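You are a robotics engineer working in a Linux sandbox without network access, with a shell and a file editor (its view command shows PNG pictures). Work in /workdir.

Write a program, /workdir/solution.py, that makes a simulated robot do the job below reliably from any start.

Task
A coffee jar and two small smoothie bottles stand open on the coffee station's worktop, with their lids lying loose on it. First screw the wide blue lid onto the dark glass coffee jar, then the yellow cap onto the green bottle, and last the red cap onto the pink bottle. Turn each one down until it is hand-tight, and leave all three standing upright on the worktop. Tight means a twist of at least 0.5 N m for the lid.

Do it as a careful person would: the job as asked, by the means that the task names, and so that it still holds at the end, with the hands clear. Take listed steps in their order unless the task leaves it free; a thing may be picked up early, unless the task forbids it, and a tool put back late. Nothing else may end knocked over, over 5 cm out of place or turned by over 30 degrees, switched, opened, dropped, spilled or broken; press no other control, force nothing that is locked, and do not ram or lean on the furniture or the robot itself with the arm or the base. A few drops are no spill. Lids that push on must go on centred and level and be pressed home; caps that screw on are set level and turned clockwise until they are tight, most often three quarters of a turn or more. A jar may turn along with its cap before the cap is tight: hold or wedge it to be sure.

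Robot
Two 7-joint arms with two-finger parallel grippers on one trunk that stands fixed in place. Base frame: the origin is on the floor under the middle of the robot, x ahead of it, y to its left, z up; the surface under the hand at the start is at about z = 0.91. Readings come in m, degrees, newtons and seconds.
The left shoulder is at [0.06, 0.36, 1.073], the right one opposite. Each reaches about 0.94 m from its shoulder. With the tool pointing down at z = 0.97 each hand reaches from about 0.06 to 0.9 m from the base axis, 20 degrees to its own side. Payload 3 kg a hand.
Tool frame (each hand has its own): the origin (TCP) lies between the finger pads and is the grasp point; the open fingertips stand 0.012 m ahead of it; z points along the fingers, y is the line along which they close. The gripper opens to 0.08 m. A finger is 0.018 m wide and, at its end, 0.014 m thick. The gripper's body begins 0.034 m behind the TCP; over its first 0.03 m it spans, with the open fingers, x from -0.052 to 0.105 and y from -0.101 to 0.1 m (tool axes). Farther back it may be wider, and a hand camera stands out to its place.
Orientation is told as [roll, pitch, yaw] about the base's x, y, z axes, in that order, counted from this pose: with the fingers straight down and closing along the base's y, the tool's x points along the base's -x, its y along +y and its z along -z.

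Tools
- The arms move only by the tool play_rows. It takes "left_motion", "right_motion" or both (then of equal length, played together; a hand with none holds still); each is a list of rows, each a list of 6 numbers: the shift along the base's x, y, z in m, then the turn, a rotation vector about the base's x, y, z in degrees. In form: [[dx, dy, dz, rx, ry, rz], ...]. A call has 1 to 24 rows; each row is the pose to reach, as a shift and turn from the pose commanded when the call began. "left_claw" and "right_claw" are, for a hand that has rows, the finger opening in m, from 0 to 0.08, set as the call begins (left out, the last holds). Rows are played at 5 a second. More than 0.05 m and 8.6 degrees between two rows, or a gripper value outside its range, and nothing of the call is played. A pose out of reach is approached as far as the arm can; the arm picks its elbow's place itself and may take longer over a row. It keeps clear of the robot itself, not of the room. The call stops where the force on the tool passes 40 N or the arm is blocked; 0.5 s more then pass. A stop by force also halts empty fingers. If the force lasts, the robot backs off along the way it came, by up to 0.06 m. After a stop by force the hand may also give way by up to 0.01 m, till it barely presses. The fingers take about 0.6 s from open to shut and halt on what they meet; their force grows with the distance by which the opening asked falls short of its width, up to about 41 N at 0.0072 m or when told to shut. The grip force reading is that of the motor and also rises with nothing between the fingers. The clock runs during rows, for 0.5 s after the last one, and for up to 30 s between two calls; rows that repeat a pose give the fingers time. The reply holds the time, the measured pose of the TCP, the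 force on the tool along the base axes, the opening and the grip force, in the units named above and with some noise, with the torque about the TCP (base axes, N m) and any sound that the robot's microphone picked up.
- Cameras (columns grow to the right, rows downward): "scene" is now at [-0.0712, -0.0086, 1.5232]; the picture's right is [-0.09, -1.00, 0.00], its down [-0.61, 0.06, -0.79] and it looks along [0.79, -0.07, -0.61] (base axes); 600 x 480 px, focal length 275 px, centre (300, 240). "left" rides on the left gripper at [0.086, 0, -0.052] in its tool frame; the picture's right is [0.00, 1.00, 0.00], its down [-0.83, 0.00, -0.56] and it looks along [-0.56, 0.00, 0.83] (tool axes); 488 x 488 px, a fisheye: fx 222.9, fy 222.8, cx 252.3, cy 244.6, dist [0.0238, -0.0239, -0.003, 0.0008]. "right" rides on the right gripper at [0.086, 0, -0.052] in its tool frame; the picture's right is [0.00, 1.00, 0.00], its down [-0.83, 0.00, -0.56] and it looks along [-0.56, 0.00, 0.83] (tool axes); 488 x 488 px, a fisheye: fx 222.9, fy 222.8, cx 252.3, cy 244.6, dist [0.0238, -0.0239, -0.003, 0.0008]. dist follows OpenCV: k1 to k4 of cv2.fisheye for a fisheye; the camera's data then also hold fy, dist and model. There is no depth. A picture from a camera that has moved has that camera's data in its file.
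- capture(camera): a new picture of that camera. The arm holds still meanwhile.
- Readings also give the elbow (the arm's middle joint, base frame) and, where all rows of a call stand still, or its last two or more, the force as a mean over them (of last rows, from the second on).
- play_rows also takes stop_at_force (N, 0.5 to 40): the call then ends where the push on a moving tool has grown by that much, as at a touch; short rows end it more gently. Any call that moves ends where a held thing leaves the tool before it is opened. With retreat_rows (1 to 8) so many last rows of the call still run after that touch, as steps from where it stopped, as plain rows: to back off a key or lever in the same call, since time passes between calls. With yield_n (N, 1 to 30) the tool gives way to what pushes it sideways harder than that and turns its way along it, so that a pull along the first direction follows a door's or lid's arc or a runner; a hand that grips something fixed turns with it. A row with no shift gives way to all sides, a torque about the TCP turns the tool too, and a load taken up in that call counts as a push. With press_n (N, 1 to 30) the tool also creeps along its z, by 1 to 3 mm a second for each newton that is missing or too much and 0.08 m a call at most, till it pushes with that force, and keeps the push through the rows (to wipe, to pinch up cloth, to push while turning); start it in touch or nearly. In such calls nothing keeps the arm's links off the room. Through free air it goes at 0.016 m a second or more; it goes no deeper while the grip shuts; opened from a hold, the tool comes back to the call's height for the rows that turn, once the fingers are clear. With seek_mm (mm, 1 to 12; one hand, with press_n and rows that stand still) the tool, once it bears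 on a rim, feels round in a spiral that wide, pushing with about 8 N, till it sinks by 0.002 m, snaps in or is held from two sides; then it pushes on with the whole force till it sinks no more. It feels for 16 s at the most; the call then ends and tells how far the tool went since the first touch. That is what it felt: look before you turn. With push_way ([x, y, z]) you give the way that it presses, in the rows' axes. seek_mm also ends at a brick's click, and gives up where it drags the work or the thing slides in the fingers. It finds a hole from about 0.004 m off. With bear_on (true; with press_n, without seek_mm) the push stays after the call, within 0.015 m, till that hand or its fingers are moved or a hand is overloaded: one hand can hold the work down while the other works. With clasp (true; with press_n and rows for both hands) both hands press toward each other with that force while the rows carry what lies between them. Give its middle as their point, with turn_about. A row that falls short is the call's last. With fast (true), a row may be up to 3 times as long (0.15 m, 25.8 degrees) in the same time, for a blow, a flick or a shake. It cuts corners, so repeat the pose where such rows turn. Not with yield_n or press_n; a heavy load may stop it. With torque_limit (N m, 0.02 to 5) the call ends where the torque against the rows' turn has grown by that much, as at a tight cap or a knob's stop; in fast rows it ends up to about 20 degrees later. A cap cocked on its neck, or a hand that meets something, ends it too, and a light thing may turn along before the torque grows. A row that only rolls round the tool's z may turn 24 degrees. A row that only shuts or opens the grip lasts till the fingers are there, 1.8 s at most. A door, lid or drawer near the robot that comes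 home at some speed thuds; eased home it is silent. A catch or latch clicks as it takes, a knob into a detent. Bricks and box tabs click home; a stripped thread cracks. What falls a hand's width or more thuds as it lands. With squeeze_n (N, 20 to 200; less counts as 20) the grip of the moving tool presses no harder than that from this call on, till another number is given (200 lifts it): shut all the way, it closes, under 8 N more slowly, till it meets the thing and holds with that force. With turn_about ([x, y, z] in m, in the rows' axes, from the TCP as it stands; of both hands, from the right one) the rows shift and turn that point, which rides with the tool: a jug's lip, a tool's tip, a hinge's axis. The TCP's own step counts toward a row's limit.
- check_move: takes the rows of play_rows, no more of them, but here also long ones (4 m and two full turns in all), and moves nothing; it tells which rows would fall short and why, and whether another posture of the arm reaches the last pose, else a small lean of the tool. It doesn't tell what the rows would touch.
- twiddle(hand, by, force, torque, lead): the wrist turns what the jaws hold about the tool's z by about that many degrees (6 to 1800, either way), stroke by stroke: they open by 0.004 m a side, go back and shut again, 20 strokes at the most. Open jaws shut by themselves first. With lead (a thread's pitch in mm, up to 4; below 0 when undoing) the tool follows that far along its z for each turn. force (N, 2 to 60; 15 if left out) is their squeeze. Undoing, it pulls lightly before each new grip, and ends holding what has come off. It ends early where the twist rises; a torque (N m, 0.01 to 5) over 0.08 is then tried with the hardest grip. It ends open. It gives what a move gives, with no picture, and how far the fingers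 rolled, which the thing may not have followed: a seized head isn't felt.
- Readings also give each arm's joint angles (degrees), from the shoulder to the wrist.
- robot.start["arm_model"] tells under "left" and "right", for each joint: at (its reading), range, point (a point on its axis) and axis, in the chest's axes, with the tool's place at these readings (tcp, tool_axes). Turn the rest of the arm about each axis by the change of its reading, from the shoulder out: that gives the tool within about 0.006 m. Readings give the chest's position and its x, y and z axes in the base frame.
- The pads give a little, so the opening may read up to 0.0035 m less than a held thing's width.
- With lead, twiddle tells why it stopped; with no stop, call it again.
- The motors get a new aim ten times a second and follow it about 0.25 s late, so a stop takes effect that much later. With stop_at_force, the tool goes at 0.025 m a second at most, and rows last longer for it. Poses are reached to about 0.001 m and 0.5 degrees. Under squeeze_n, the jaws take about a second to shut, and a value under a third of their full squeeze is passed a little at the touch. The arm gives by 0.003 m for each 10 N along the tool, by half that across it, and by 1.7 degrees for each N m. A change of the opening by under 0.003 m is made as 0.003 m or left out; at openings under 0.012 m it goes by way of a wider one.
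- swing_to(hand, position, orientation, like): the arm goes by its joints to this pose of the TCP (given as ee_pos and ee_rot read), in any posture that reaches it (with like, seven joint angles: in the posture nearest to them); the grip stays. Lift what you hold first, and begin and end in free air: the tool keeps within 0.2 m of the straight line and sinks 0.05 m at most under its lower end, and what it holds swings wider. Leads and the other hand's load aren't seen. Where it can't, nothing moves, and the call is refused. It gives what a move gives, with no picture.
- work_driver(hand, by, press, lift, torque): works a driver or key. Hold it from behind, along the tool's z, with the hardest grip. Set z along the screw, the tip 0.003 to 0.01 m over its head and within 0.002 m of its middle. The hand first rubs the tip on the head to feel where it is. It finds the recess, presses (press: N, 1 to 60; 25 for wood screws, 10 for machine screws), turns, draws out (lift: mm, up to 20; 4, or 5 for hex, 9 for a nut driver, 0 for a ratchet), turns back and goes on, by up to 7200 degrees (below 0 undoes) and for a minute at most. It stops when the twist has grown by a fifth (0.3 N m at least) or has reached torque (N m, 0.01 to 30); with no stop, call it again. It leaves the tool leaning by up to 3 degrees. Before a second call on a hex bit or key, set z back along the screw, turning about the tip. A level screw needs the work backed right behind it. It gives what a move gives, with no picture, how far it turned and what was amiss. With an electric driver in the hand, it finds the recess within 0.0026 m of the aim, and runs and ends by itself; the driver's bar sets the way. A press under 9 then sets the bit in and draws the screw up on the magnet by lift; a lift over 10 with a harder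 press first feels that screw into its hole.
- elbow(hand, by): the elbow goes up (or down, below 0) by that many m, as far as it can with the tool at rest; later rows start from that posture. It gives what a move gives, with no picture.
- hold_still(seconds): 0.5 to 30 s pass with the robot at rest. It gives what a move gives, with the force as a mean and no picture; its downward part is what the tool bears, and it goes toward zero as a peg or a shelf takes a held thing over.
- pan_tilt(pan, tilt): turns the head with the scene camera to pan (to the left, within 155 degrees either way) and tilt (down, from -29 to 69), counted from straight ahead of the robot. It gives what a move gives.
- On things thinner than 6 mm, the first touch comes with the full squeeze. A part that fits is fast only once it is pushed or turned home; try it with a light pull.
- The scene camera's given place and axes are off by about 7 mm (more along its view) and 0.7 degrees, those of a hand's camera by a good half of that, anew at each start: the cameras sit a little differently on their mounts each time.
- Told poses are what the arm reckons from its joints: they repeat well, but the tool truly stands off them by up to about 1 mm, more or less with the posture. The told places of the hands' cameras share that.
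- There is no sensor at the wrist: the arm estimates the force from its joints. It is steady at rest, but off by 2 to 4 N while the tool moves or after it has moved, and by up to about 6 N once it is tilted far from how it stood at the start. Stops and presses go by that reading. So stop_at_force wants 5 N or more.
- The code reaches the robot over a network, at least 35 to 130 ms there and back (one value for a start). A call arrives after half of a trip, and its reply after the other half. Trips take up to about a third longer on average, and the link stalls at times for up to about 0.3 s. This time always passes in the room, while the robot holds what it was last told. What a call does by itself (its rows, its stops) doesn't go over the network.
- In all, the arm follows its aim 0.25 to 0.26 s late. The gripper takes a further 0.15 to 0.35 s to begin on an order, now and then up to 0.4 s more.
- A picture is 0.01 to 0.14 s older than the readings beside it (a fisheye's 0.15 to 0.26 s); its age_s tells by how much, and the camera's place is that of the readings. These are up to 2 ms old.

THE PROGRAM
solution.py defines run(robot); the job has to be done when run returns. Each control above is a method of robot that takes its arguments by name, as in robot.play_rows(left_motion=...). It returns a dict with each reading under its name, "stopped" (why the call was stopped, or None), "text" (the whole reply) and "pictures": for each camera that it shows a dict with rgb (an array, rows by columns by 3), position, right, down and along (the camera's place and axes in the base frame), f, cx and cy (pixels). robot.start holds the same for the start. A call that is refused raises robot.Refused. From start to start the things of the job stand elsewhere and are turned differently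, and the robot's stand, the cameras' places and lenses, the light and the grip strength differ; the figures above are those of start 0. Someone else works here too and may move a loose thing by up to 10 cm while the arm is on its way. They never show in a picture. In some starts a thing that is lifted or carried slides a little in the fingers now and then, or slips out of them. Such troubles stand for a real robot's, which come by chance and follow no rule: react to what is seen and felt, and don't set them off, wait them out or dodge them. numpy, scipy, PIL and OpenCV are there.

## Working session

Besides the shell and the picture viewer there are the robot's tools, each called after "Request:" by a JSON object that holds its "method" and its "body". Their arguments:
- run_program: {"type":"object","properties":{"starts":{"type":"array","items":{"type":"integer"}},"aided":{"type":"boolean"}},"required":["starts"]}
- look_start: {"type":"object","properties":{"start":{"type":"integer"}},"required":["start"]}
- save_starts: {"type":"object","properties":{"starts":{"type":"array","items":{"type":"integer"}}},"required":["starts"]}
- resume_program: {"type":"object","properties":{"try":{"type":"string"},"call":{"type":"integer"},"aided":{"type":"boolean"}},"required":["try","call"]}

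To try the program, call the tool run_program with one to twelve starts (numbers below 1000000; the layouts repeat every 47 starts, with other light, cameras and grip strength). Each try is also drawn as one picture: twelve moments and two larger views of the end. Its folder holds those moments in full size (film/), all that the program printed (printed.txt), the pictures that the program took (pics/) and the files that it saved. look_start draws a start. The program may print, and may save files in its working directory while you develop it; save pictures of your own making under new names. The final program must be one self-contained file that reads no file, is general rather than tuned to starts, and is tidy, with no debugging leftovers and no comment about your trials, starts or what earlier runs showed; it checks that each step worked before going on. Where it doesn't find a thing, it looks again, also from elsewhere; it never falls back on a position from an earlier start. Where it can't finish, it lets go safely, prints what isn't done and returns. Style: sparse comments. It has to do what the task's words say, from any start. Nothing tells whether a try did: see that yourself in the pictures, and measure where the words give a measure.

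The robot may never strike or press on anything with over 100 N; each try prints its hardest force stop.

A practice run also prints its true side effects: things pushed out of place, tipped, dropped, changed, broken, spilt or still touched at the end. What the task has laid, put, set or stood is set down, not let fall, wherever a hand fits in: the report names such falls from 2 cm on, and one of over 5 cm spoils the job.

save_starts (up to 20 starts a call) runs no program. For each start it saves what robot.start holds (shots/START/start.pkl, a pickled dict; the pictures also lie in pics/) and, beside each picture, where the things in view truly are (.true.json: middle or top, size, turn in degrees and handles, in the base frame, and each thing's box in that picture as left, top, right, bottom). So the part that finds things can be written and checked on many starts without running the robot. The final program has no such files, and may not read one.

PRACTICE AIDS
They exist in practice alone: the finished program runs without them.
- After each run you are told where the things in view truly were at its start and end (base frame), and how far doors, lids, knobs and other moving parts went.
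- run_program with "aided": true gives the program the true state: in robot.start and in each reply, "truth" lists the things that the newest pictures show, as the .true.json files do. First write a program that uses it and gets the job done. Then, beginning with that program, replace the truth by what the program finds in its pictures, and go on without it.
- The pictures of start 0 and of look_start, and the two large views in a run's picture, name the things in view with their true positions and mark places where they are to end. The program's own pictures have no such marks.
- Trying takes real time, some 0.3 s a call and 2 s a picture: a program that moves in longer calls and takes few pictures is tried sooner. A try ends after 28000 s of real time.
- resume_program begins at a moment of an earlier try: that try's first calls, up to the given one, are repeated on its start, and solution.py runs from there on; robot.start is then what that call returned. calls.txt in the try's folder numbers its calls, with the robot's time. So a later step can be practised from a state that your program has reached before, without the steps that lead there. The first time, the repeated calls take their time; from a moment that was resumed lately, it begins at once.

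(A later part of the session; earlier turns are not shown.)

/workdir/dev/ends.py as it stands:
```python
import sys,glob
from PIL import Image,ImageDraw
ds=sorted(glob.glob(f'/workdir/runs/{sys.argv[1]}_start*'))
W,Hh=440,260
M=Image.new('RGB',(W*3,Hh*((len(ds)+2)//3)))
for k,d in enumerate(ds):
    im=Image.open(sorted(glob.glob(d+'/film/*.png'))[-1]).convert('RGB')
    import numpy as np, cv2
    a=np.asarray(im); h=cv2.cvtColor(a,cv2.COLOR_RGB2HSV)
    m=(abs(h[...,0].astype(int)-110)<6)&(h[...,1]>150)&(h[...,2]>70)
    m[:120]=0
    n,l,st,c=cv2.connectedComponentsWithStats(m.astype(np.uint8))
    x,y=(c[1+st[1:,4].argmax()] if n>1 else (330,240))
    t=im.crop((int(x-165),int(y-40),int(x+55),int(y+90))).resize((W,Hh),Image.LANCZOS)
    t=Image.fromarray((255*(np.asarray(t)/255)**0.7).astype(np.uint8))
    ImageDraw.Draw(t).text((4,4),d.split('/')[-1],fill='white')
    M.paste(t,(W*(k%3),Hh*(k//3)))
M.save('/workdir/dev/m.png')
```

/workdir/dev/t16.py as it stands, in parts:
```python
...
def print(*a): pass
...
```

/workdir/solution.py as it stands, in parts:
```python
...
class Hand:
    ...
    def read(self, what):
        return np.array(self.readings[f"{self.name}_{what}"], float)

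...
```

View /workdir/dev/m.png

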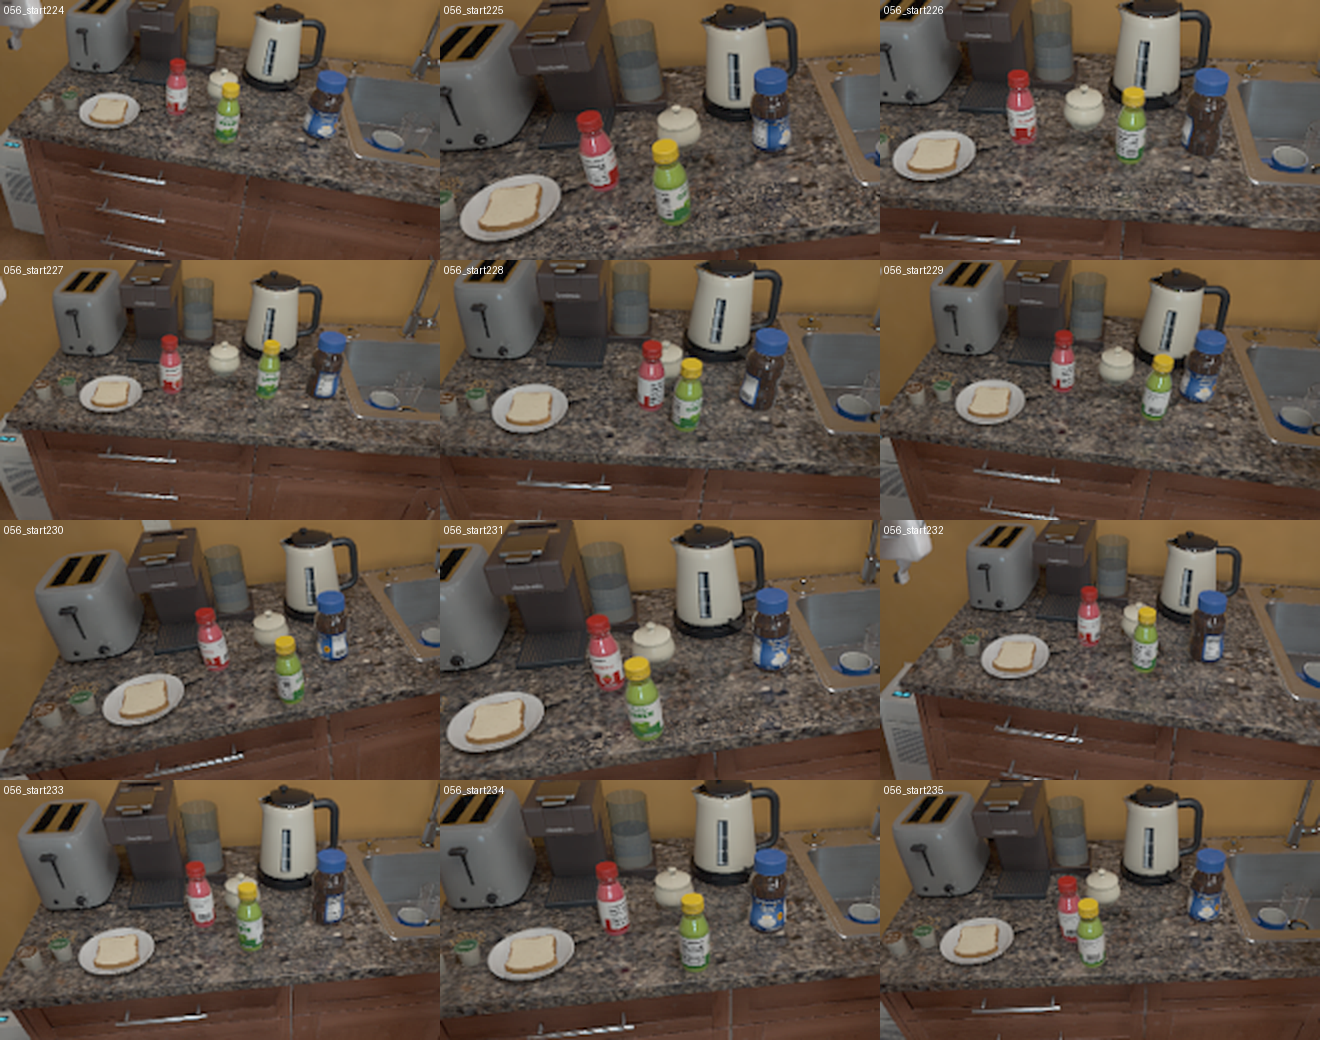

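Request:
{"method": "run_program", "body": {"starts": [236,237,238,239,240,241,242,243,244,245,246,252], "aided": false}}

```text
start 236: the program ran to its end; ended at 1183 s after 770 calls; force stops 0; side effects: none; picture: runs/057_start236/film.png
truly, at the start (base frame, m): coffee jar middle [0.833, -0.283, 0.991], turned 28.0 degrees; smoothie bottle middle [0.719, -0.06, 0.984], turned -137.0 degrees; smoothie bottle middle [0.787, 0.03, 0.984], turned 14.0 degrees; lid middle [0.69, -0.27, 0.923], turned 90.0 degrees; lid middle [0.68, -0.14, 0.917], turned 90.0 degrees; lid middle [0.68, 0.05, 0.917], turned 90.0 degrees; slice of bread middle [0.726, 0.26, 0.923]; side plate middle [0.725, 0.26, 0.92], turned 90.0 degrees
truly, at the end (base frame, m): coffee jar middle [0.809, -0.271, 0.991], turned 17.0 degrees; smoothie bottle middle [0.722, -0.07, 0.984], turned -136.0 degrees; smoothie bottle middle [0.778, 0.027, 0.984], turned 15.0 degrees; coffee pod middle [0.72, 0.44, 0.928], turned -90.0 degrees; coffee pod middle [0.74, 0.38, 0.928], turned -90.0 degrees; lid middle [0.809, -0.271, 1.063], turned -160.0 degrees
truly, parts that move: pod coffee brewer lid turns from 0 (shut) to 100 (open) degrees: -0 at the start, -0 to -0 on the way, -0 at the end; toaster browning dial turns from 0 (shut) to 250 (open) degrees: 100 at the start, 100 to 100 on the way, 100 at the end; toaster lever slides from 0 (shut) to 76 (open) mm: -0 at the start, -0 to -0 on the way, -0 at the end; toaster cancel button slides from 0 (shut) to 2 (open) mm: -0 at the start, -0 to -0 on the way, -0 at the end; pod coffee brewer power button slides from 0 (shut) to 3 (open) mm: -0 at the start, -0 to -0 on the way, -0 at the end; pod coffee brewer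 brew button slides from 0 (shut) to 3 (open) mm: -0 at the start, -0 to -0 on the way, -0 at the end; kettle lid turns from 0 (shut) to 82 (open) degrees: -0 at the start, -0 to -0 on the way, -0 at the end; kettle switch turns from 0 (shut) to 14 (open) degrees: 0 at the start, 0 to 0 on the way, 0 at the end
The blue lid is tight on the coffee jar: 0.75 N m after 283 degrees.
The yellow cap is tight on the green bottle: 1.18 N m after 296 degrees.
The red cap is tight on the pink bottle: 1.15 N m after 281 degrees.

start 237: the program ran to its end; ended at 1186 s after 817 calls; force stops 0; side effects: none; picture: runs/057_start237/film.png
truly, at the start (base frame, m): coffee jar middle [0.815, -0.285, 0.991], turned 12.0 degrees; smoothie bottle middle [0.718, -0.205, 0.984], turned 11.0 degrees; smoothie bottle middle [0.771, 0.105, 0.984], turned -179.0 degrees; lid middle [0.64, -0.27, 0.923], turned 90.0 degrees; lid middle [0.63, 0.05, 0.917], turned 90.0 degrees; pod coffee brewer lid middle [0.916, 0.195, 1.156], turned to -0.0 degrees (shut 0.0, open 100.0); slice of bread middle [0.676, 0.261, 0.923]; lid middle [0.63, -0.14, 0.917], turned 90.0 degrees; side plate middle [0.675, 0.26, 0.92], turned 90.0 degrees; coffee pod middle [0.69, 0.38, 0.928], turned -90.0 degrees; sugar bowl lid middle [0.835, -0.025, 0.986], turned 90.0 degrees
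truly, at the end (base frame, m): coffee jar middle [0.795, -0.278, 0.991], turned 12.0 degrees; smoothie bottle middle [0.724, -0.196, 0.984], turned 11.0 degrees; smoothie bottle middle [0.76, 0.1, 0.984], turned 164.0 degrees; coffee pod middle [0.67, 0.44, 0.928], turned -90.0 degrees; coffee pod middle [0.69, 0.38, 0.928], turned -90.0 degrees; lid middle [0.724, -0.196, 1.054], turned 105.0 degrees; lid middle [0.795, -0.278, 1.063], turned -150.0 degrees; slice of bread middle [0.676, 0.261, 0.923]; side plate middle [0.675, 0.26, 0.92], turned 90.0 degrees
truly, parts that move: pod coffee brewer lid turns from 0 (shut) to 100 (open) degrees: -0 at the start, -0 to -0 on the way, -0 at the end; toaster browning dial turns from 0 (shut) to 250 (open) degrees: 100 at the start, 100 to 100 on the way, 100 at the end; toaster lever slides from 0 (shut) to 76 (open) mm: -0 at the start, -0 to -0 on the way, -0 at the end; toaster cancel button slides from 0 (shut) to 2 (open) mm: -0 at the start, -0 to -0 on the way, -0 at the end; pod coffee brewer power button slides from 0 (shut) to 3 (open) mm: -0 at the start, -0 to -0 on the way, -0 at the end; kettle lid turns from 0 (shut) to 82 (open) degrees: -0 at the start, -0 to -0 on the way, -0 at the end; kettle switch turns from 0 (shut) to 14 (open) degrees: 0 at the start, 0 to 0 on the way, 0 at the end; pod coffee brewer brew button slides from 0 (shut) to 3 (open) mm: -0 at the start, -0 to -0 on the way, -0 at the end
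The blue lid is tight on the coffee jar: 1.46 N m after 278 degrees.
The yellow cap is tight on the green bottle: 1.08 N m after 304 degrees.
The red cap is tight on the pink bottle: 0.95 N m after 303 degrees.

start 238: the program ran to its end; ended at 1057 s after 737 calls; force stops 0; side effects: none; picture: runs/057_start238/film.png
truly, at the start (base frame, m): coffee jar middle [0.735, -0.15, 0.991], turned 80.0 degrees; smoothie bottle middle [0.662, -0.002, 0.984], turned -34.0 degrees; smoothie bottle middle [0.721, 0.133, 0.984], turned 80.0 degrees; lid middle [0.58, 0.1, 0.917], turned 90.0 degrees; pod coffee brewer lid middle [0.866, 0.245, 1.156], turned to -0.0 degrees (shut 0.0, open 100.0); slice of bread middle [0.625, 0.311, 0.923]; side plate middle [0.625, 0.31, 0.92], turned 90.0 degrees; sugar bowl lid middle [0.785, 0.025, 0.986], turned 90.0 degrees; sugar bowl middle [0.785, 0.025, 0.942], turned 90.0 degrees; lid middle [0.59, -0.22, 0.923], turned 90.0 degrees; coffee pod middle [0.64, 0.43, 0.928], turned -90.0 degrees; lid middle [0.58, -0.09, 0.917], turned 90.0 degrees; pod coffee brewer power button middle [0.966, 0.285, 1.147], slid to -0.0 (shut 0.0, open 0.003); coffee pod middle [0.62, 0.49, 0.928], turned -90.0 degrees; toaster browning dial middle [0.807, 0.42, 0.948], turned to 100.0 degrees (shut 0.0, open 250.0); pod coffee brewer middle [0.928, 0.188, 1.027], turned -90.0 degrees
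truly, at the end (base frame, m): coffee jar middle [0.726, -0.145, 0.991], turned 72.0 degrees; smoothie bottle middle [0.657, 0.012, 0.984], turned -46.0 degrees; smoothie bottle middle [0.712, 0.124, 0.984], turned 75.0 degrees; coffee pod middle [0.62, 0.49, 0.928], turned -90.0 degrees; coffee pod middle [0.64, 0.43, 0.928], turned -90.0 degrees; slice of bread middle [0.625, 0.311, 0.923]; side plate middle [0.625, 0.31, 0.92], turned 90.0 degrees; lid middle [0.726, -0.145, 1.063], turned -161.0 degrees
truly, parts that move: pod coffee brewer lid turns from 0 (shut) to 100 (open) degrees: -0 at the start, -0 to -0 on the way, -0 at the end; pod coffee brewer power button slides from 0 (shut) to 3 (open) mm: -0 at the start, -0 to -0 on the way, -0 at the end; toaster browning dial turns from 0 (shut) to 250 (open) degrees: 100 at the start, 100 to 100 on the way, 100 at the end; toaster lever slides from 0 (shut) to 76 (open) mm: -0 at the start, -0 to -0 on the way, -0 at the end; pod coffee brewer brew button slides from 0 (shut) to 3 (open) mm: -0 at the start, -0 to -0 on the way, -0 at the end; toaster cancel button slides from 0 (shut) to 2 (open) mm: -0 at the start, -0 to -0 on the way, -0 at the end; kettle lid turns from 0 (shut) to 82 (open) degrees: -0 at the start, -0 to -0 on the way, -0 at the end; kettle switch turns from 0 (shut) to 14 (open) degrees: 0 at the start, 0 to 0 on the way, 0 at the end
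The blue lid is tight on the coffee jar: 1.36 N m after 287 degrees.
The yellow cap is tight on the green bottle: 0.90 N m after 311 degrees.
The red cap is tight on the pink bottle: 0.88 N m after 298 degrees.

start 239: the program ran to its end; ended at 1113 s after 824 calls; force stops 0; side effects: none; picture: runs/057_start239/film.png
truly, at the start (base frame, m): coffee jar middle [0.749, -0.292, 0.991], turned -143.0 degrees; smoothie bottle middle [0.68, -0.047, 0.984], turned -118.0 degrees; smoothie bottle middle [0.799, 0.071, 0.984], turned 67.0 degrees; lid middle [0.64, -0.27, 0.923], turned 90.0 degrees; lid middle [0.63, -0.14, 0.917], turned 90.0 degrees; pod coffee brewer lid middle [0.916, 0.195, 1.156], turned to -0.0 degrees (shut 0.0, open 100.0); lid middle [0.63, 0.05, 0.917], turned 90.0 degrees; slice of bread middle [0.676, 0.26, 0.923]; side plate middle [0.675, 0.26, 0.92], turned 90.0 degrees; sugar bowl lid middle [0.835, -0.025, 0.986], turned 90.0 degrees; kettle switch middle [0.889, -0.217, 0.948], turned to 0.0 degrees (shut 0.0, open 14.0); coffee pod middle [0.69, 0.38, 0.928], turned -90.0 degrees
truly, at the end (base frame, m): coffee jar middle [0.737, -0.287, 0.991], turned -143.0 degrees; smoothie bottle middle [0.685, -0.034, 0.984], turned -136.0 degrees; smoothie bottle middle [0.789, 0.063, 0.984], turned 44.0 degrees; lid middle [0.737, -0.287, 1.063], turned -149.0 degrees; coffee pod middle [0.67, 0.44, 0.928], turned -90.0 degrees; coffee pod middle [0.69, 0.38, 0.928], turned -90.0 degrees; slice of bread middle [0.676, 0.26, 0.923]; side plate middle [0.675, 0.26, 0.92], turned 90.0 degrees
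truly, parts that move: pod coffee brewer lid turns from 0 (shut) to 100 (open) degrees: -0 at the start, -0 to -0 on the way, -0 at the end; kettle switch turns from 0 (shut) to 14 (open) degrees: 0 at the start, 0 to 0 on the way, 0 at the end; toaster browning dial turns from 0 (shut) to 250 (open) degrees: 100 at the start, 100 to 100 on the way, 100 at the end; toaster lever slides from 0 (shut) to 76 (open) mm: -0 at the start, -0 to -0 on the way, -0 at the end; pod coffee brewer power button slides from 0 (shut) to 3 (open) mm: -0 at the start, -0 to -0 on the way, -0 at the end; pod coffee brewer brew button slides from 0 (shut) to 3 (open) mm: -0 at the start, -0 to -0 on the way, -0 at the end; toaster cancel button slides from 0 (shut) to 2 (open) mm: -0 at the start, -0 to -0 on the way, -0 at the end; kettle lid turns from 0 (shut) to 82 (open) degrees: -0 at the start, -0 to -0 on the way, -0 at the end
The blue lid is tight on the coffee jar: 1.29 N m after 275 degrees.
The yellow cap is tight on the green bottle: 1.18 N m after 318 degrees.
The red cap is tight on the pink bottle: 1.10 N m after 301 degrees.

start 240: the program ran to its end; ended at 1429 s after 1011 calls; force stops 0; side effects: none; picture: runs/057_start240/film.png
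truly, at the start (base frame, m): coffee jar middle [0.686, -0.226, 0.991], turned 86.0 degrees; smoothie bottle middle [0.616, -0.037, 0.984], turned 125.0 degrees; smoothie bottle middle [0.698, 0.113, 0.984], turned 87.0 degrees; lid middle [0.59, -0.27, 0.923], turned 90.0 degrees; lid middle [0.58, -0.14, 0.917], turned 90.0 degrees; pod coffee brewer lid middle [0.866, 0.195, 1.156], turned to -0.0 degrees (shut 0.0, open 100.0); slice of bread middle [0.626, 0.26, 0.923]; side plate middle [0.625, 0.26, 0.92], turned 90.0 degrees; lid middle [0.58, 0.05, 0.917], turned 90.0 degrees; coffee pod middle [0.64, 0.38, 0.928], turned -90.0 degrees
truly, at the end (base frame, m): coffee jar middle [0.706, -0.237, 0.991], turned 76.0 degrees; smoothie bottle middle [0.602, -0.034, 0.984], turned 103.0 degrees; smoothie bottle middle [0.697, 0.099, 0.984], turned 73.0 degrees; coffee pod middle [0.62, 0.44, 0.928], turned -90.0 degrees; lid middle [0.706, -0.237, 1.063], turned 6.0 degrees; coffee pod middle [0.64, 0.38, 0.928], turned -90.0 degrees; slice of bread middle [0.626, 0.26, 0.923]; side plate middle [0.625, 0.26, 0.92], turned 90.0 degrees
truly, parts that move: pod coffee brewer lid turns from 0 (shut) to 100 (open) degrees: -0 at the start, -0 to -0 on the way, -0 at the end; toaster browning dial turns from 0 (shut) to 250 (open) degrees: 100 at the start, 100 to 100 on the way, 100 at the end; toaster lever slides from 0 (shut) to 76 (open) mm: -0 at the start, -0 to -0 on the way, -0 at the end; pod coffee brewer power button slides from 0 (shut) to 3 (open) mm: -0 at the start, -0 to -0 on the way, -0 at the end; pod coffee brewer brew button slides from 0 (shut) to 3 (open) mm: -0 at the start, -0 to -0 on the way, -0 at the end; toaster cancel button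 slides from 0 (shut) to 2 (open) mm: -0 at the start, -0 to -0 on the way, -0 at the end; kettle lid turns from 0 (shut) to 82 (open) degrees: -0 at the start, -0 to -0 on the way, -0 at the end; kettle switch turns from 0 (shut) to 14 (open) degrees: 0 at the start, 0 to 0 on the way, 0 at the end
Looking again: the right hand was stopped: stopped in row 11 (right hand): the held thing left the tool; the commanded pose is now the measured one
Looking again: the blue lid lay upside down
The blue lid is tight on the coffee jar: 0.92 N m after 284 degrees.
The yellow cap is tight on the green bottle: 1.23 N m after 307 degrees.
The red cap is tight on the pink bottle: 0.94 N m after 301 degrees.

start 241: the program ran to its end; ended at 1149 s after 830 calls; force stops 0; side effects: none; picture: runs/057_start241/film.png
truly, at the start (base frame, m): coffee jar middle [0.735, -0.074, 0.991], turned 76.0 degrees; smoothie bottle middle [0.67, 0.036, 0.984], turned -178.0 degrees; smoothie bottle middle [0.778, 0.188, 0.984], turned 58.0 degrees; lid middle [0.64, -0.17, 0.923], turned 90.0 degrees; pod coffee brewer lid middle [0.915, 0.295, 1.156], turned to -0.0 degrees (shut 0.0, open 100.0); lid middle [0.63, -0.04, 0.917], turned 90.0 degrees; slice of bread middle [0.675, 0.361, 0.923]; side plate middle [0.675, 0.36, 0.92], turned 90.0 degrees; lid middle [0.63, 0.15, 0.917], turned 90.0 degrees; coffee pod middle [0.69, 0.48, 0.928], turned -90.0 degrees; coffee pod middle [0.67, 0.54, 0.928], turned -90.0 degrees; pod coffee brewer power button middle [1.016, 0.335, 1.147], slid to -0.0 (shut 0.0, open 0.003); pod coffee brewer brew button middle [1.016, 0.255, 1.147], slid to -0.0 (shut 0.0, open 0.003); sugar bowl lid middle [0.835, 0.075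, 0.986], turned 90.0 degrees
truly, at the end (base frame, m): coffee jar middle [0.74, -0.083, 0.991], turned 70.0 degrees; smoothie bottle middle [0.679, 0.046, 0.984], turned -171.0 degrees; smoothie bottle middle [0.775, 0.179, 0.984], turned 45.0 degrees; coffee pod middle [0.67, 0.54, 0.928], turned -90.0 degrees; coffee pod middle [0.69, 0.48, 0.928], turned -90.0 degrees; slice of bread middle [0.675, 0.361, 0.923]; side plate middle [0.675, 0.36, 0.92], turned 90.0 degrees
truly, parts that move: pod coffee brewer lid turns from 0 (shut) to 100 (open) degrees: -0 at the start, -0 to -0 on the way, -0 at the end; pod coffee brewer power button slides from 0 (shut) to 3 (open) mm: -0 at the start, -0 to -0 on the way, -0 at the end; pod coffee brewer brew button slides from 0 (shut) to 3 (open) mm: -0 at the start, -0 to -0 on the way, -0 at the end; toaster browning dial turns from 0 (shut) to 250 (open) degrees: 100 at the start, 100 to 100 on the way, 100 at the end; toaster lever slides from 0 (shut) to 76 (open) mm: -0 at the start, -0 to -0 on the way, -0 at the end; toaster cancel button slides from 0 (shut) to 2 (open) mm: -0 at the start, -0 to -0 on the way, -0 at the end; kettle lid turns from 0 (shut) to 82 (open) degrees: -0 at the start, -0 to -0 on the way, -0 at the end; kettle switch turns from 0 (shut) to 14 (open) degrees: 0 at the start, 0 to 0 on the way, 0 at the end
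The blue lid is tight on the coffee jar: 1.52 N m after 287 degrees.
The yellow cap is tight on the green bottle: 1.04 N m after 305 degrees.
The red cap is tight on the pink bottle: 0.83 N m after 301 degrees.

start 242: the program ran to its end; ended at 1012 s after 711 calls; force stops 0; side effects: none; picture: runs/057_start242/film.png
truly, at the start (base frame, m): coffee jar middle [0.792, -0.131, 0.991], turned -79.0 degrees; smoothie bottle middle [0.715, -0.034, 0.984], turned 156.0 degrees; smoothie bottle middle [0.737, 0.103, 0.984], turned 2.0 degrees; lid middle [0.64, -0.17, 0.923], turned 90.0 degrees; lid middle [0.63, 0.15, 0.917], turned 90.0 degrees; lid middle [0.63, -0.04, 0.917], turned 90.0 degrees; pod coffee brewer lid middle [0.915, 0.295, 1.156], turned to -0.0 degrees (shut 0.0, open 100.0); slice of bread middle [0.675, 0.361, 0.923]; side plate middle [0.675, 0.36, 0.92], turned 90.0 degrees; sugar bowl lid middle [0.835, 0.075, 0.986], turned 90.0 degrees
truly, at the end (base frame, m): coffee jar middle [0.778, -0.13, 0.991], turned -78.0 degrees; smoothie bottle middle [0.712, -0.047, 0.984], turned 147.0 degrees; smoothie bottle middle [0.731, 0.092, 0.984], turned -15.0 degrees; coffee pod middle [0.67, 0.54, 0.928], turned -90.0 degrees; coffee pod middle [0.69, 0.48, 0.928], turned -90.0 degrees; slice of bread middle [0.675, 0.361, 0.923]; side plate middle [0.675, 0.36, 0.92], turned 90.0 degrees
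truly, parts that move: pod coffee brewer lid turns from 0 (shut) to 100 (open) degrees: -0 at the start, -0 to -0 on the way, -0 at the end; toaster browning dial turns from 0 (shut) to 250 (open) degrees: 100 at the start, 100 to 100 on the way, 100 at the end; pod coffee brewer power button slides from 0 (shut) to 3 (open) mm: -0 at the start, -0 to -0 on the way, -0 at the end; pod coffee brewer brew button slides from 0 (shut) to 3 (open) mm: -0 at the start, -0 to -0 on the way, -0 at the end; toaster lever slides from 0 (shut) to 76 (open) mm: -0 at the start, -0 to -0 on the way, -0 at the end; toaster cancel button slides from 0 (shut) to 2 (open) mm: -0 at the start, -0 to -0 on the way, -0 at the end; kettle lid turns from 0 (shut) to 82 (open) degrees: -0 at the start, -0 to -0 on the way, -0 at the end; kettle switch turns from 0 (shut) to 14 (open) degrees: 0 at the start, 0 to 0 on the way, 0 at the end
The blue lid is tight on the coffee jar: 1.41 N m after 275 degrees.
The yellow cap is tight on the green bottle: 1.08 N m after 308 degrees.
The red cap is tight on the pink bottle: 0.87 N m after 301 degrees.

start 243: the program ran to its end; ended at 1056 s after 771 calls; force stops 0; side effects: none; picture: runs/057_start243/film.png
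truly, at the start (base frame, m): coffee jar middle [0.773, -0.153, 0.991], turned -44.0 degrees; smoothie bottle middle [0.648, 0.003, 0.984], turned 22.0 degrees; smoothie bottle middle [0.719, 0.161, 0.984], turned 162.0 degrees; lid middle [0.58, 0.1, 0.917], turned 90.0 degrees; slice of bread middle [0.626, 0.31, 0.923]; side plate middle [0.625, 0.31, 0.92], turned 90.0 degrees; pod coffee brewer lid middle [0.866, 0.245, 1.156], turned to -0.0 degrees (shut 0.0, open 100.0); lid middle [0.59, -0.22, 0.923], turned 90.0 degrees; kettle lid middle [0.937, -0.115, 1.125], turned to -0.0 degrees (shut 0.0, open 82.0); coffee pod middle [0.64, 0.43, 0.928], turned -90.0 degrees; sugar bowl lid middle [0.785, 0.025, 0.986], turned 90.0 degrees; kettle switch middle [0.839, -0.167, 0.948], turned to 0.0 degrees (shut 0.0, open 14.0); lid middle [0.58, -0.09, 0.917], turned 90.0 degrees; coffee pod middle [0.62, 0.49, 0.928], turned -90.0 degrees; sugar bowl middle [0.785, 0.025, 0.942], turned 90.0 degrees; pod coffee brewer brew button middle [0.966, 0.205, 1.147], slid to -0.0 (shut 0.0, open 0.003)
truly, at the end (base frame, m): coffee jar middle [0.758, -0.152, 0.991], turned -46.0 degrees; smoothie bottle middle [0.647, 0.018, 0.984], turned 12.0 degrees; smoothie bottle middle [0.72, 0.149, 0.984], turned 165.0 degrees; coffee pod middle [0.62, 0.49, 0.928], turned -90.0 degrees; coffee pod middle [0.64, 0.43, 0.928], turned -90.0 degrees; slice of bread middle [0.626, 0.31, 0.923]; side plate middle [0.625, 0.31, 0.92], turned 90.0 degrees; lid middle [0.72, 0.149, 1.054], turned 91.0 degrees
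truly, parts that move: pod coffee brewer lid turns from 0 (shut) to 100 (open) degrees: -0 at the start, -0 to -0 on the way, -0 at the end; kettle lid turns from 0 (shut) to 82 (open) degrees: -0 at the start, -0 to -0 on the way, -0 at the end; kettle switch turns from 0 (shut) to 14 (open) degrees: 0 at the start, 0 to 0 on the way, 0 at the end; pod coffee brewer brew button slides from 0 (shut) to 3 (open) mm: -0 at the start, -0 to -0 on the way, -0 at the end; pod coffee brewer power button slides from 0 (shut) to 3 (open) mm: -0 at the start, -0 to -0 on the way, -0 at the end; toaster browning dial turns from 0 (shut) to 250 (open) degrees: 100 at the start, 100 to 100 on the way, 100 at the end; toaster lever slides from 0 (shut) to 76 (open) mm: -0 at the start, -0 to -0 on the way, -0 at the end; toaster cancel button slides from 0 (shut) to 2 (open) mm: -0 at the start, -0 to -0 on the way, -0 at the end
The blue lid is tight on the coffee jar: 1.50 N m after 278 degrees.
The yellow cap is tight on the green bottle: 1.11 N m after 308 degrees.
The red cap is tight on the pink bottle: 0.98 N m after 289 degrees.

start 244: the program ran to its end; ended at 1074 s after 756 calls; force stops 0; side effects: none; picture: runs/057_start244/film.png
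truly, at the start (base frame, m): coffee jar middle [0.793, -0.112, 0.991], turned 91.0 degrees; smoothie bottle middle [0.664, 0.034, 0.984], turned -14.0 degrees; smoothie bottle middle [0.749, 0.178, 0.984], turned -15.0 degrees; pod coffee brewer lid middle [0.866, 0.245, 1.156], turned to -0.0 degrees (shut 0.0, open 100.0); lid middle [0.58, 0.1, 0.917], turned 90.0 degrees; slice of bread middle [0.626, 0.31, 0.923]; side plate middle [0.625, 0.31, 0.92], turned 90.0 degrees; lid middle [0.59, -0.22, 0.923], turned 90.0 degrees; lid middle [0.58, -0.09, 0.917], turned 90.0 degrees; coffee pod middle [0.64, 0.43, 0.928], turned -90.0 degrees
truly, at the end (base frame, m): coffee jar middle [0.772, -0.111, 0.991], turned 89.0 degrees; smoothie bottle middle [0.656, 0.044, 0.984], turned -15.0 degrees; smoothie bottle middle [0.741, 0.167, 0.984], turned -18.0 degrees; coffee pod middle [0.62, 0.49, 0.928], turned -90.0 degrees; coffee pod middle [0.64, 0.43, 0.928], turned -90.0 degrees; slice of bread middle [0.626, 0.31, 0.923]; side plate middle [0.625, 0.31, 0.92], turned 90.0 degrees; lid middle [0.741, 0.167, 1.054], turned 87.0 degrees
truly, parts that move: pod coffee brewer lid turns from 0 (shut) to 100 (open) degrees: -0 at the start, -0 to -0 on the way, -0 at the end; pod coffee brewer power button slides from 0 (shut) to 3 (open) mm: -0 at the start, -0 to -0 on the way, -0 at the end; toaster browning dial turns from 0 (shut) to 250 (open) degrees: 100 at the start, 100 to 100 on the way, 100 at the end; toaster lever slides from 0 (shut) to 76 (open) mm: -0 at the start, -0 to -0 on the way, -0 at the end; pod coffee brewer brew button slides from 0 (shut) to 3 (open) mm: -0 at the start, -0 to -0 on the way, -0 at the end; toaster cancel button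 slides from 0 (shut) to 2 (open) mm: -0 at the start, -0 to -0 on the way, -0 at the end; kettle lid turns from 0 (shut) to 82 (open) degrees: -0 at the start, -0 to -0 on the way, -0 at the end; kettle switch turns from 0 (shut) to 14 (open) degrees: 0 at the start, 0 to 0 on the way, 0 at the end
The blue lid is tight on the coffee jar: 1.46 N m after 281 degrees.
The yellow cap is tight on the green bottle: 1.17 N m after 308 degrees.
The red cap is tight on the pink bottle: 0.98 N m after 298 degrees.

start 245: the program ran to its end; ended at 1230 s after 870 calls; force stops 0; side effects: none; picture: runs/057_start245/film.png
truly, at the start (base frame, m): coffee jar middle [0.804, -0.107, 0.991], turned 94.0 degrees; smoothie bottle middle [0.785, 0.05, 0.984], turned -55.0 degrees; smoothie bottle middle [0.834, 0.162, 0.984], turned 16.0 degrees; lid middle [0.69, -0.22, 0.923], turned 90.0 degrees; lid middle [0.68, -0.09, 0.917], turned 90.0 degrees; lid middle [0.68, 0.1, 0.917], turned 90.0 degrees
truly, at the end (base frame, m): coffee jar middle [0.772, -0.12, 0.991], turned 90.0 degrees; smoothie bottle middle [0.773, 0.043, 0.984], turned -60.0 degrees; smoothie bottle middle [0.822, 0.17, 0.984], turned 15.0 degrees; coffee pod middle [0.72, 0.49, 0.928], turned -90.0 degrees; coffee pod middle [0.74, 0.43, 0.928], turned -90.0 degrees; slice of bread middle [0.725, 0.311, 0.923]
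truly, parts that move: pod coffee brewer lid turns from 0 (shut) to 100 (open) degrees: -0 at the start, -0 to -0 on the way, -0 at the end; toaster browning dial turns from 0 (shut) to 250 (open) degrees: 100 at the start, 100 to 100 on the way, 100 at the end; toaster lever slides from 0 (shut) to 76 (open) mm: -0 at the start, -0 to -0 on the way, -0 at the end; toaster cancel button slides from 0 (shut) to 2 (open) mm: -0 at the start, -0 to -0 on the way, -0 at the end; pod coffee brewer power button slides from 0 (shut) to 3 (open) mm: -0 at the start, -0 to -0 on the way, -0 at the end; pod coffee brewer brew button slides from 0 (shut) to 3 (open) mm: -0 at the start, -0 to -0 on the way, -0 at the end; kettle lid turns from 0 (shut) to 82 (open) degrees: -0 at the start, -0 to -0 on the way, -0 at the end; kettle switch turns from 0 (shut) to 14 (open) degrees: 0 at the start, 0 to 0 on the way, 0 at the end
The blue lid is tight on the coffee jar: 1.66 N m after 281 degrees.
The yellow cap is tight on the green bottle: 0.98 N m after 311 degrees.
The red cap is tight on the pink bottle: 0.95 N m after 299 degrees.

start 246: the program ran to its end; ended at 715 s after 467 calls; force stops 0; side effects: coffee jar/cap on the floor; picture: runs/057_start246/film.png
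truly, at the start (base frame, m): coffee jar middle [0.809, -0.131, 0.991], turned 168.0 degrees; smoothie bottle middle [0.631, 0.034, 0.984], turned 157.0 degrees; smoothie bottle middle [0.761, 0.212, 0.984], turned 156.0 degrees; lid middle [0.64, -0.17, 0.923], turned 90.0 degrees; lid middle [0.63, 0.15, 0.917], turned 90.0 degrees; lid middle [0.63, -0.04, 0.917], turned 90.0 degrees; slice of bread middle [0.675, 0.361, 0.923]; side plate middle [0.675, 0.36, 0.92], turned 90.0 degrees; pod coffee brewer lid middle [0.915, 0.295, 1.156], turned to -0.0 degrees (shut 0.0, open 100.0); coffee pod middle [0.69, 0.48, 0.928], turned -90.0 degrees; sugar bowl lid middle [0.835, 0.075, 0.986], turned 90.0 degrees; kettle switch middle [0.889, -0.117, 0.948], turned to 0.0 degrees (shut 0.0, open 14.0); coffee pod middle [0.67, 0.54, 0.928], turned -90.0 degrees; sugar bowl middle [0.835, 0.075, 0.942], turned 90.0 degrees; kettle lid middle [0.987, -0.065, 1.125], turned to -0.0 degrees (shut 0.0, open 82.0)
truly, at the end (base frame, m): coffee jar middle [0.623, 0.037, 0.991], turned 167.0 degrees; smoothie bottle middle [0.77, 0.129, 0.984], turned 157.0 degrees; smoothie bottle middle [0.761, 0.212, 0.984], turned 156.0 degrees; coffee pod middle [0.67, 0.54, 0.928], turned -90.0 degrees; coffee pod middle [0.69, 0.48, 0.928], turned -90.0 degrees; slice of bread middle [0.675, 0.361, 0.923]; side plate middle [0.675, 0.36, 0.92], turned 90.0 degrees
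truly, parts that move: pod coffee brewer lid turns from 0 (shut) to 100 (open) degrees: -0 at the start, -0 to -0 on the way, -0 at the end; kettle switch turns from 0 (shut) to 14 (open) degrees: 0 at the start, 0 to 0 on the way, 0 at the end; kettle lid turns from 0 (shut) to 82 (open) degrees: -0 at the start, -0 to -0 on the way, -0 at the end; toaster browning dial turns from 0 (shut) to 250 (open) degrees: 100 at the start, 100 to 100 on the way, 100 at the end; toaster lever slides from 0 (shut) to 76 (open) mm: -0 at the start, -0 to -0 on the way, -0 at the end; pod coffee brewer power button slides from 0 (shut) to 3 (open) mm: -0 at the start, -0 to -0 on the way, -0 at the end; pod coffee brewer brew button slides from 0 (shut) to 3 (open) mm: -0 at the start, -0 to -0 on the way, -0 at the end; toaster cancel button slides from 0 (shut) to 2 (open) mm: -0 at the start, -0 to -0 on the way, -0 at the end
Looking again: the right hand was stopped: stopped in row 7 (right hand): the held thing left the tool; the commanded pose is now the measured one
Looking again: the blue lid is not in sight
Looking again: the blue lid is not in sight
Looking again: the blue lid is not in sight
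Looking again: the blue lid is not in sight
Looking again: the blue lid is not in sight
Looking again: the blue lid is not in sight
Looking again: the blue lid is not in sight
Looking again: the blue lid is not in sight
Looking again: the blue lid is not in sight
Not done: the blue lid on the coffee jar, the yellow cap on the green bottle, the red cap on the pink bottle

start 252: the program ran to its end; ended at 1329 s after 957 calls; force stops 0; side effects: none; picture: runs/057_start252/film.png
truly, at the start (base frame, m): coffee jar middle [0.727, -0.177, 0.991], turned -94.0 degrees; smoothie bottle middle [0.735, -0.071, 0.984], turned 170.0 degrees; smoothie bottle middle [0.804, 0.304, 0.984], turned -73.0 degrees; slice of bread middle [0.676, 0.261, 0.923]; side plate middle [0.675, 0.26, 0.92], turned 90.0 degrees; pod coffee brewer lid middle [0.916, 0.195, 1.156], turned to -0.0 degrees (shut 0.0, open 100.0); lid middle [0.63, 0.05, 0.917], turned 90.0 degrees; coffee pod middle [0.69, 0.38, 0.928], turned -90.0 degrees; lid middle [0.64, -0.27, 0.923], turned 90.0 degrees; lid middle [0.63, -0.14, 0.917], turned 90.0 degrees; coffee pod middle [0.67, 0.44, 0.928], turned -90.0 degrees; kettle lid middle [0.987, -0.165, 1.125], turned to -0.0 degrees (shut 0.0, open 82.0); toaster browning dial middle [0.857, 0.37, 0.948], turned to 100.0 degrees (shut 0.0, open 250.0); sugar bowl lid middle [0.835, -0.025, 0.986], turned 90.0 degrees; pod coffee brewer power button middle [1.016, 0.235, 1.147], slid to -0.0 (shut 0.0, open 0.003); kettle switch middle [0.89, -0.217, 0.948], turned to 0.0 degrees (shut 0.0, open 14.0)
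truly, at the end (base frame, m): coffee jar middle [0.729, -0.19, 0.991], turned -101.0 degrees; smoothie bottle middle [0.728, -0.082, 0.984], turned 166.0 degrees; smoothie bottle middle [0.79, 0.198, 0.984], turned -74.0 degrees; coffee pod middle [0.67, 0.44, 0.928], turned -90.0 degrees; coffee pod middle [0.69, 0.38, 0.928], turned -90.0 degrees; lid middle [0.729, -0.19, 1.063], turned -157.0 degrees; slice of bread middle [0.676, 0.261, 0.923]; side plate middle [0.675, 0.26, 0.92], turned 90.0 degrees
truly, parts that move: pod coffee brewer lid turns from 0 (shut) to 100 (open) degrees: -0 at the start, -0 to -0 on the way, -0 at the end; kettle lid turns from 0 (shut) to 82 (open) degrees: -0 at the start, -0 to -0 on the way, -0 at the end; toaster browning dial turns from 0 (shut) to 250 (open) degrees: 100 at the start, 100 to 100 on the way, 100 at the end; pod coffee brewer power button slides from 0 (shut) to 3 (open) mm: -0 at the start, -0 to -0 on the way, -0 at the end; kettle switch turns from 0 (shut) to 14 (open) degrees: 0 at the start, 0 to 0 on the way, 0 at the end; toaster lever slides from 0 (shut) to 76 (open) mm: -0 at the start, -0 to -0 on the way, -0 at the end; toaster cancel button slides from 0 (shut) to 2 (open) mm: -0 at the start, -0 to -0 on the way, -0 at the end; pod coffee brewer brew button slides from 0 (shut) to 3 (open) mm: -0 at the start, -0 to -0 on the way, -0 at the end
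The blue lid is tight on the coffee jar: 1.07 N m after 284 degrees.
The yellow cap is tight on the green bottle: 1.24 N m after 293 degrees.
Looking again: the fingers did not get down round the pink bottle
The red cap is tight on the pink bottle: 1.28 N m after 286 degrees.
```

```bash
cd /workdir; cmp solution.py dev/final_055.py && echo same; python dev/ends.py 057; ls runs/057_start246/film
```

```text
same
00_0s.png
01_23s.png
02_75s.png
03_109s.png
04_139s.png
05_176s.png
06_220s.png
07_274s.png
08_342s.png
09_482s.png
10_600s.png
11_715s.png
```

View /workdir/dev/m.png

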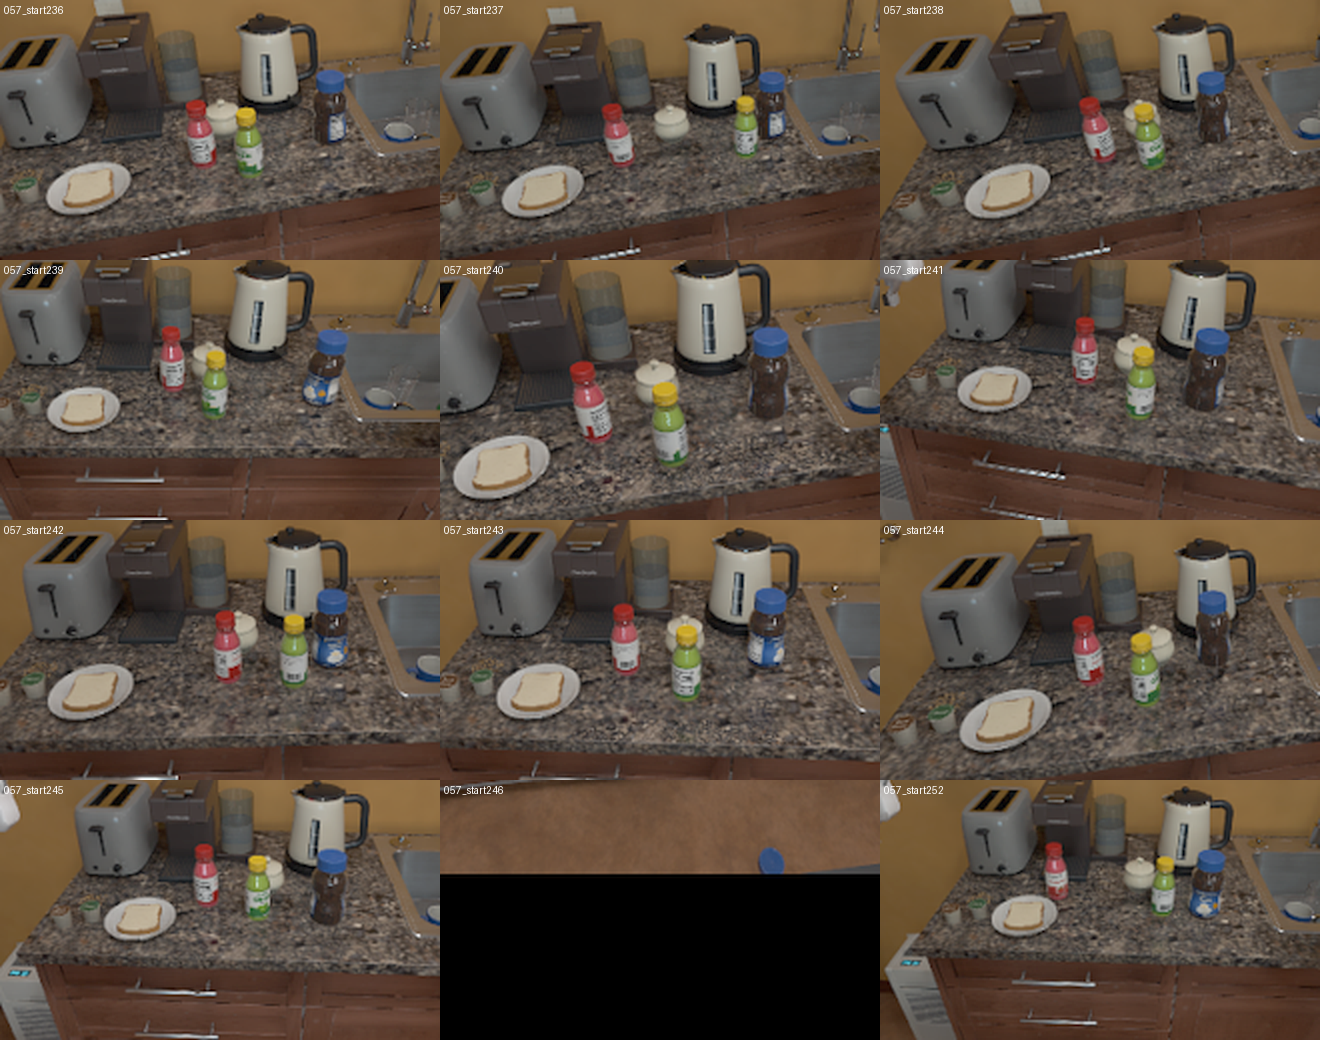

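View /workdir/runs/057_start246/film.png

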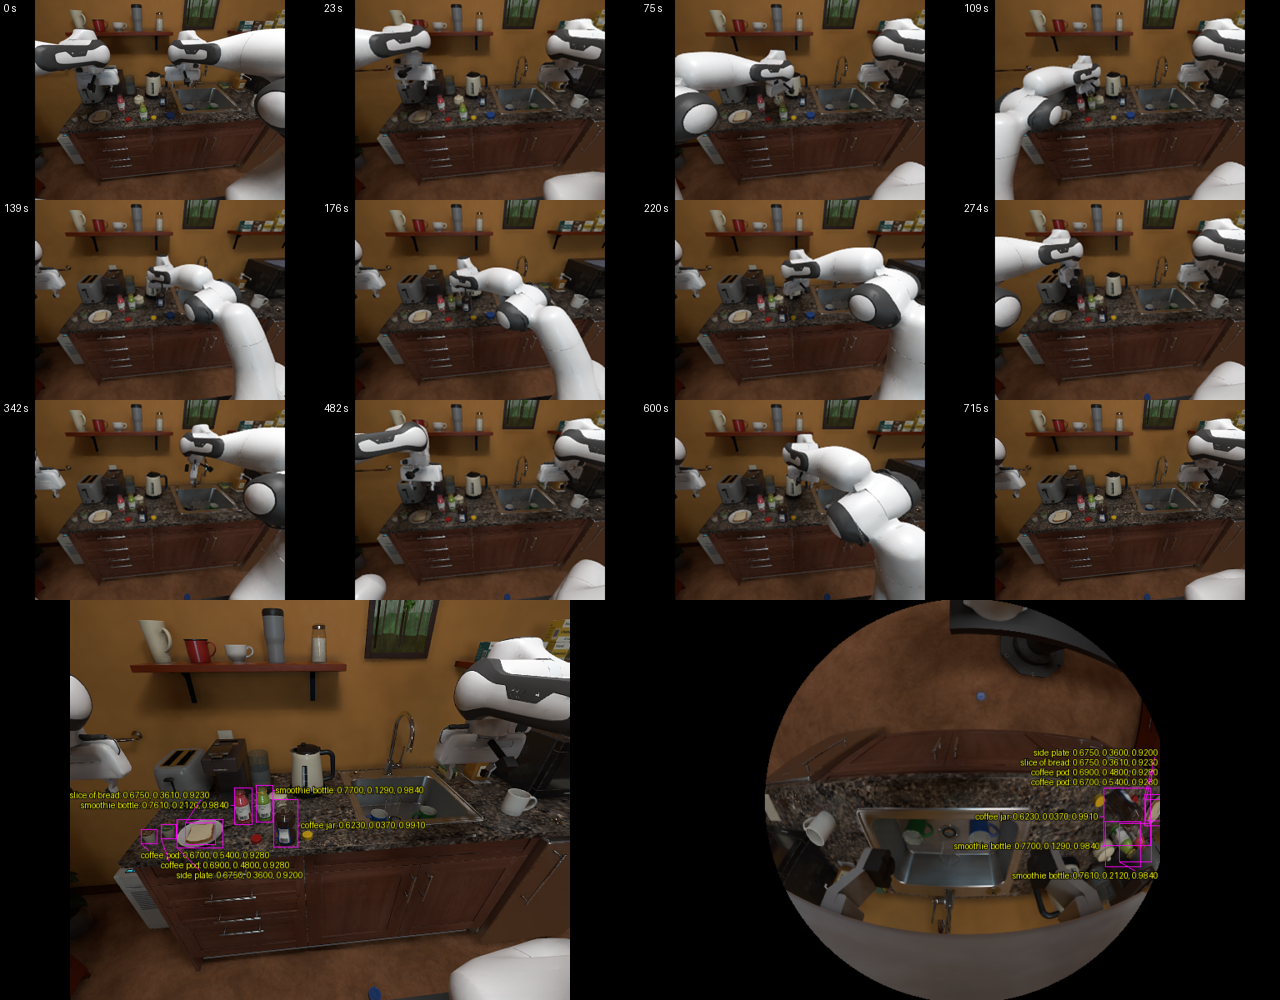

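```bash
cd /workdir; python - <<'E'
import glob,re
ds=sorted(glob.glob('runs/05[567]_start*'))
T={d:open(d+'/printed.txt').read() for d in ds}
ok=[d for d in ds if T[d].count('is tight on')==3 and 'Not done' not in T[d]]
print(len(ds),'tries',len(ok),'complete; last ten:',sum(d in ok for d in ds[-10:]), 'failed:',[d for d in ds if d not in ok])
for n in ('blue lid','yellow cap','red cap'):
    v=[float(x) for d in ok for x in re.findall(n+r' is tight.*?: ([\d.]+) N m',T[d])]; print(n,len(v),min(v),max(v))
for k in ('left the tool','upside down','did not get down','not where it was'):
    print(k,{d[-3:]:T[d].count(k) for d in ok if k in T[d]})
print('same file in all tries:',all(open(d+'/solution.py').read()==open('solution.py').read() for d in ds))
E
grep -c '#D\|truth\|pickle\|open(' solution.py; head -16 solution.py; tail -26 solution.py
```

```text
36 tries 35 complete; last ten: 9 failed: ['runs/057_start246']
blue lid 35 0.75 1.8
yellow cap 35 0.77 1.39
red cap 35 0.83 1.28
left the tool {'216': 1, '217': 1, '218': 1, '219': 2, '220': 1, '222': 1, '228': 2, '240': 1}
upside down {'219': 1, '228': 1, '240': 1}
did not get down {'252': 1}
not where it was {'212': 1, '217': 1, '221': 1}
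same file in all tries: True
0
"""Screws the lid onto the coffee jar and the caps onto the two smoothie bottles.

Each vessel is brought to a clear spot near the worktop's front edge. There one hand sets the cap
on and turns it, while the other holds the vessel from the side and feels the twist. In the end the
vessels are put back where they stood.
"""
import copy
import itertools
import warnings
from collections import namedtuple

import cv2
import numpy as np
from scipy import sparse
from scipy.optimize import least_squares
from scipy.sparse.csgraph import dijkstra
    def left(self):
        return [vessel for vessel in self.vessels if not vessel.tight]


def run(robot):
    job = Job(robot)
    for _ in range(ATTEMPTS):
        try:
            job.withdraw()
            job.eyes.survey()
            while job.left():
                job.close(job.left()[0])
            job.put_back()
            return
        except (Setback, robot.Refused) as setback:
            print("Looking again:", setback)
        except Stuck as trouble:
            print("The hands are not clear:", trouble)
            break
    else:
        try:
            job.withdraw()
        except (Setback, robot.Refused) as setback:
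            print("The hands are not clear:", setback)
    undone = [f"the {vessel.cap.name} on the {vessel.name}" for vessel in job.left()]
    print("Not done:", ", ".join(undone) or "putting the vessels back")
```

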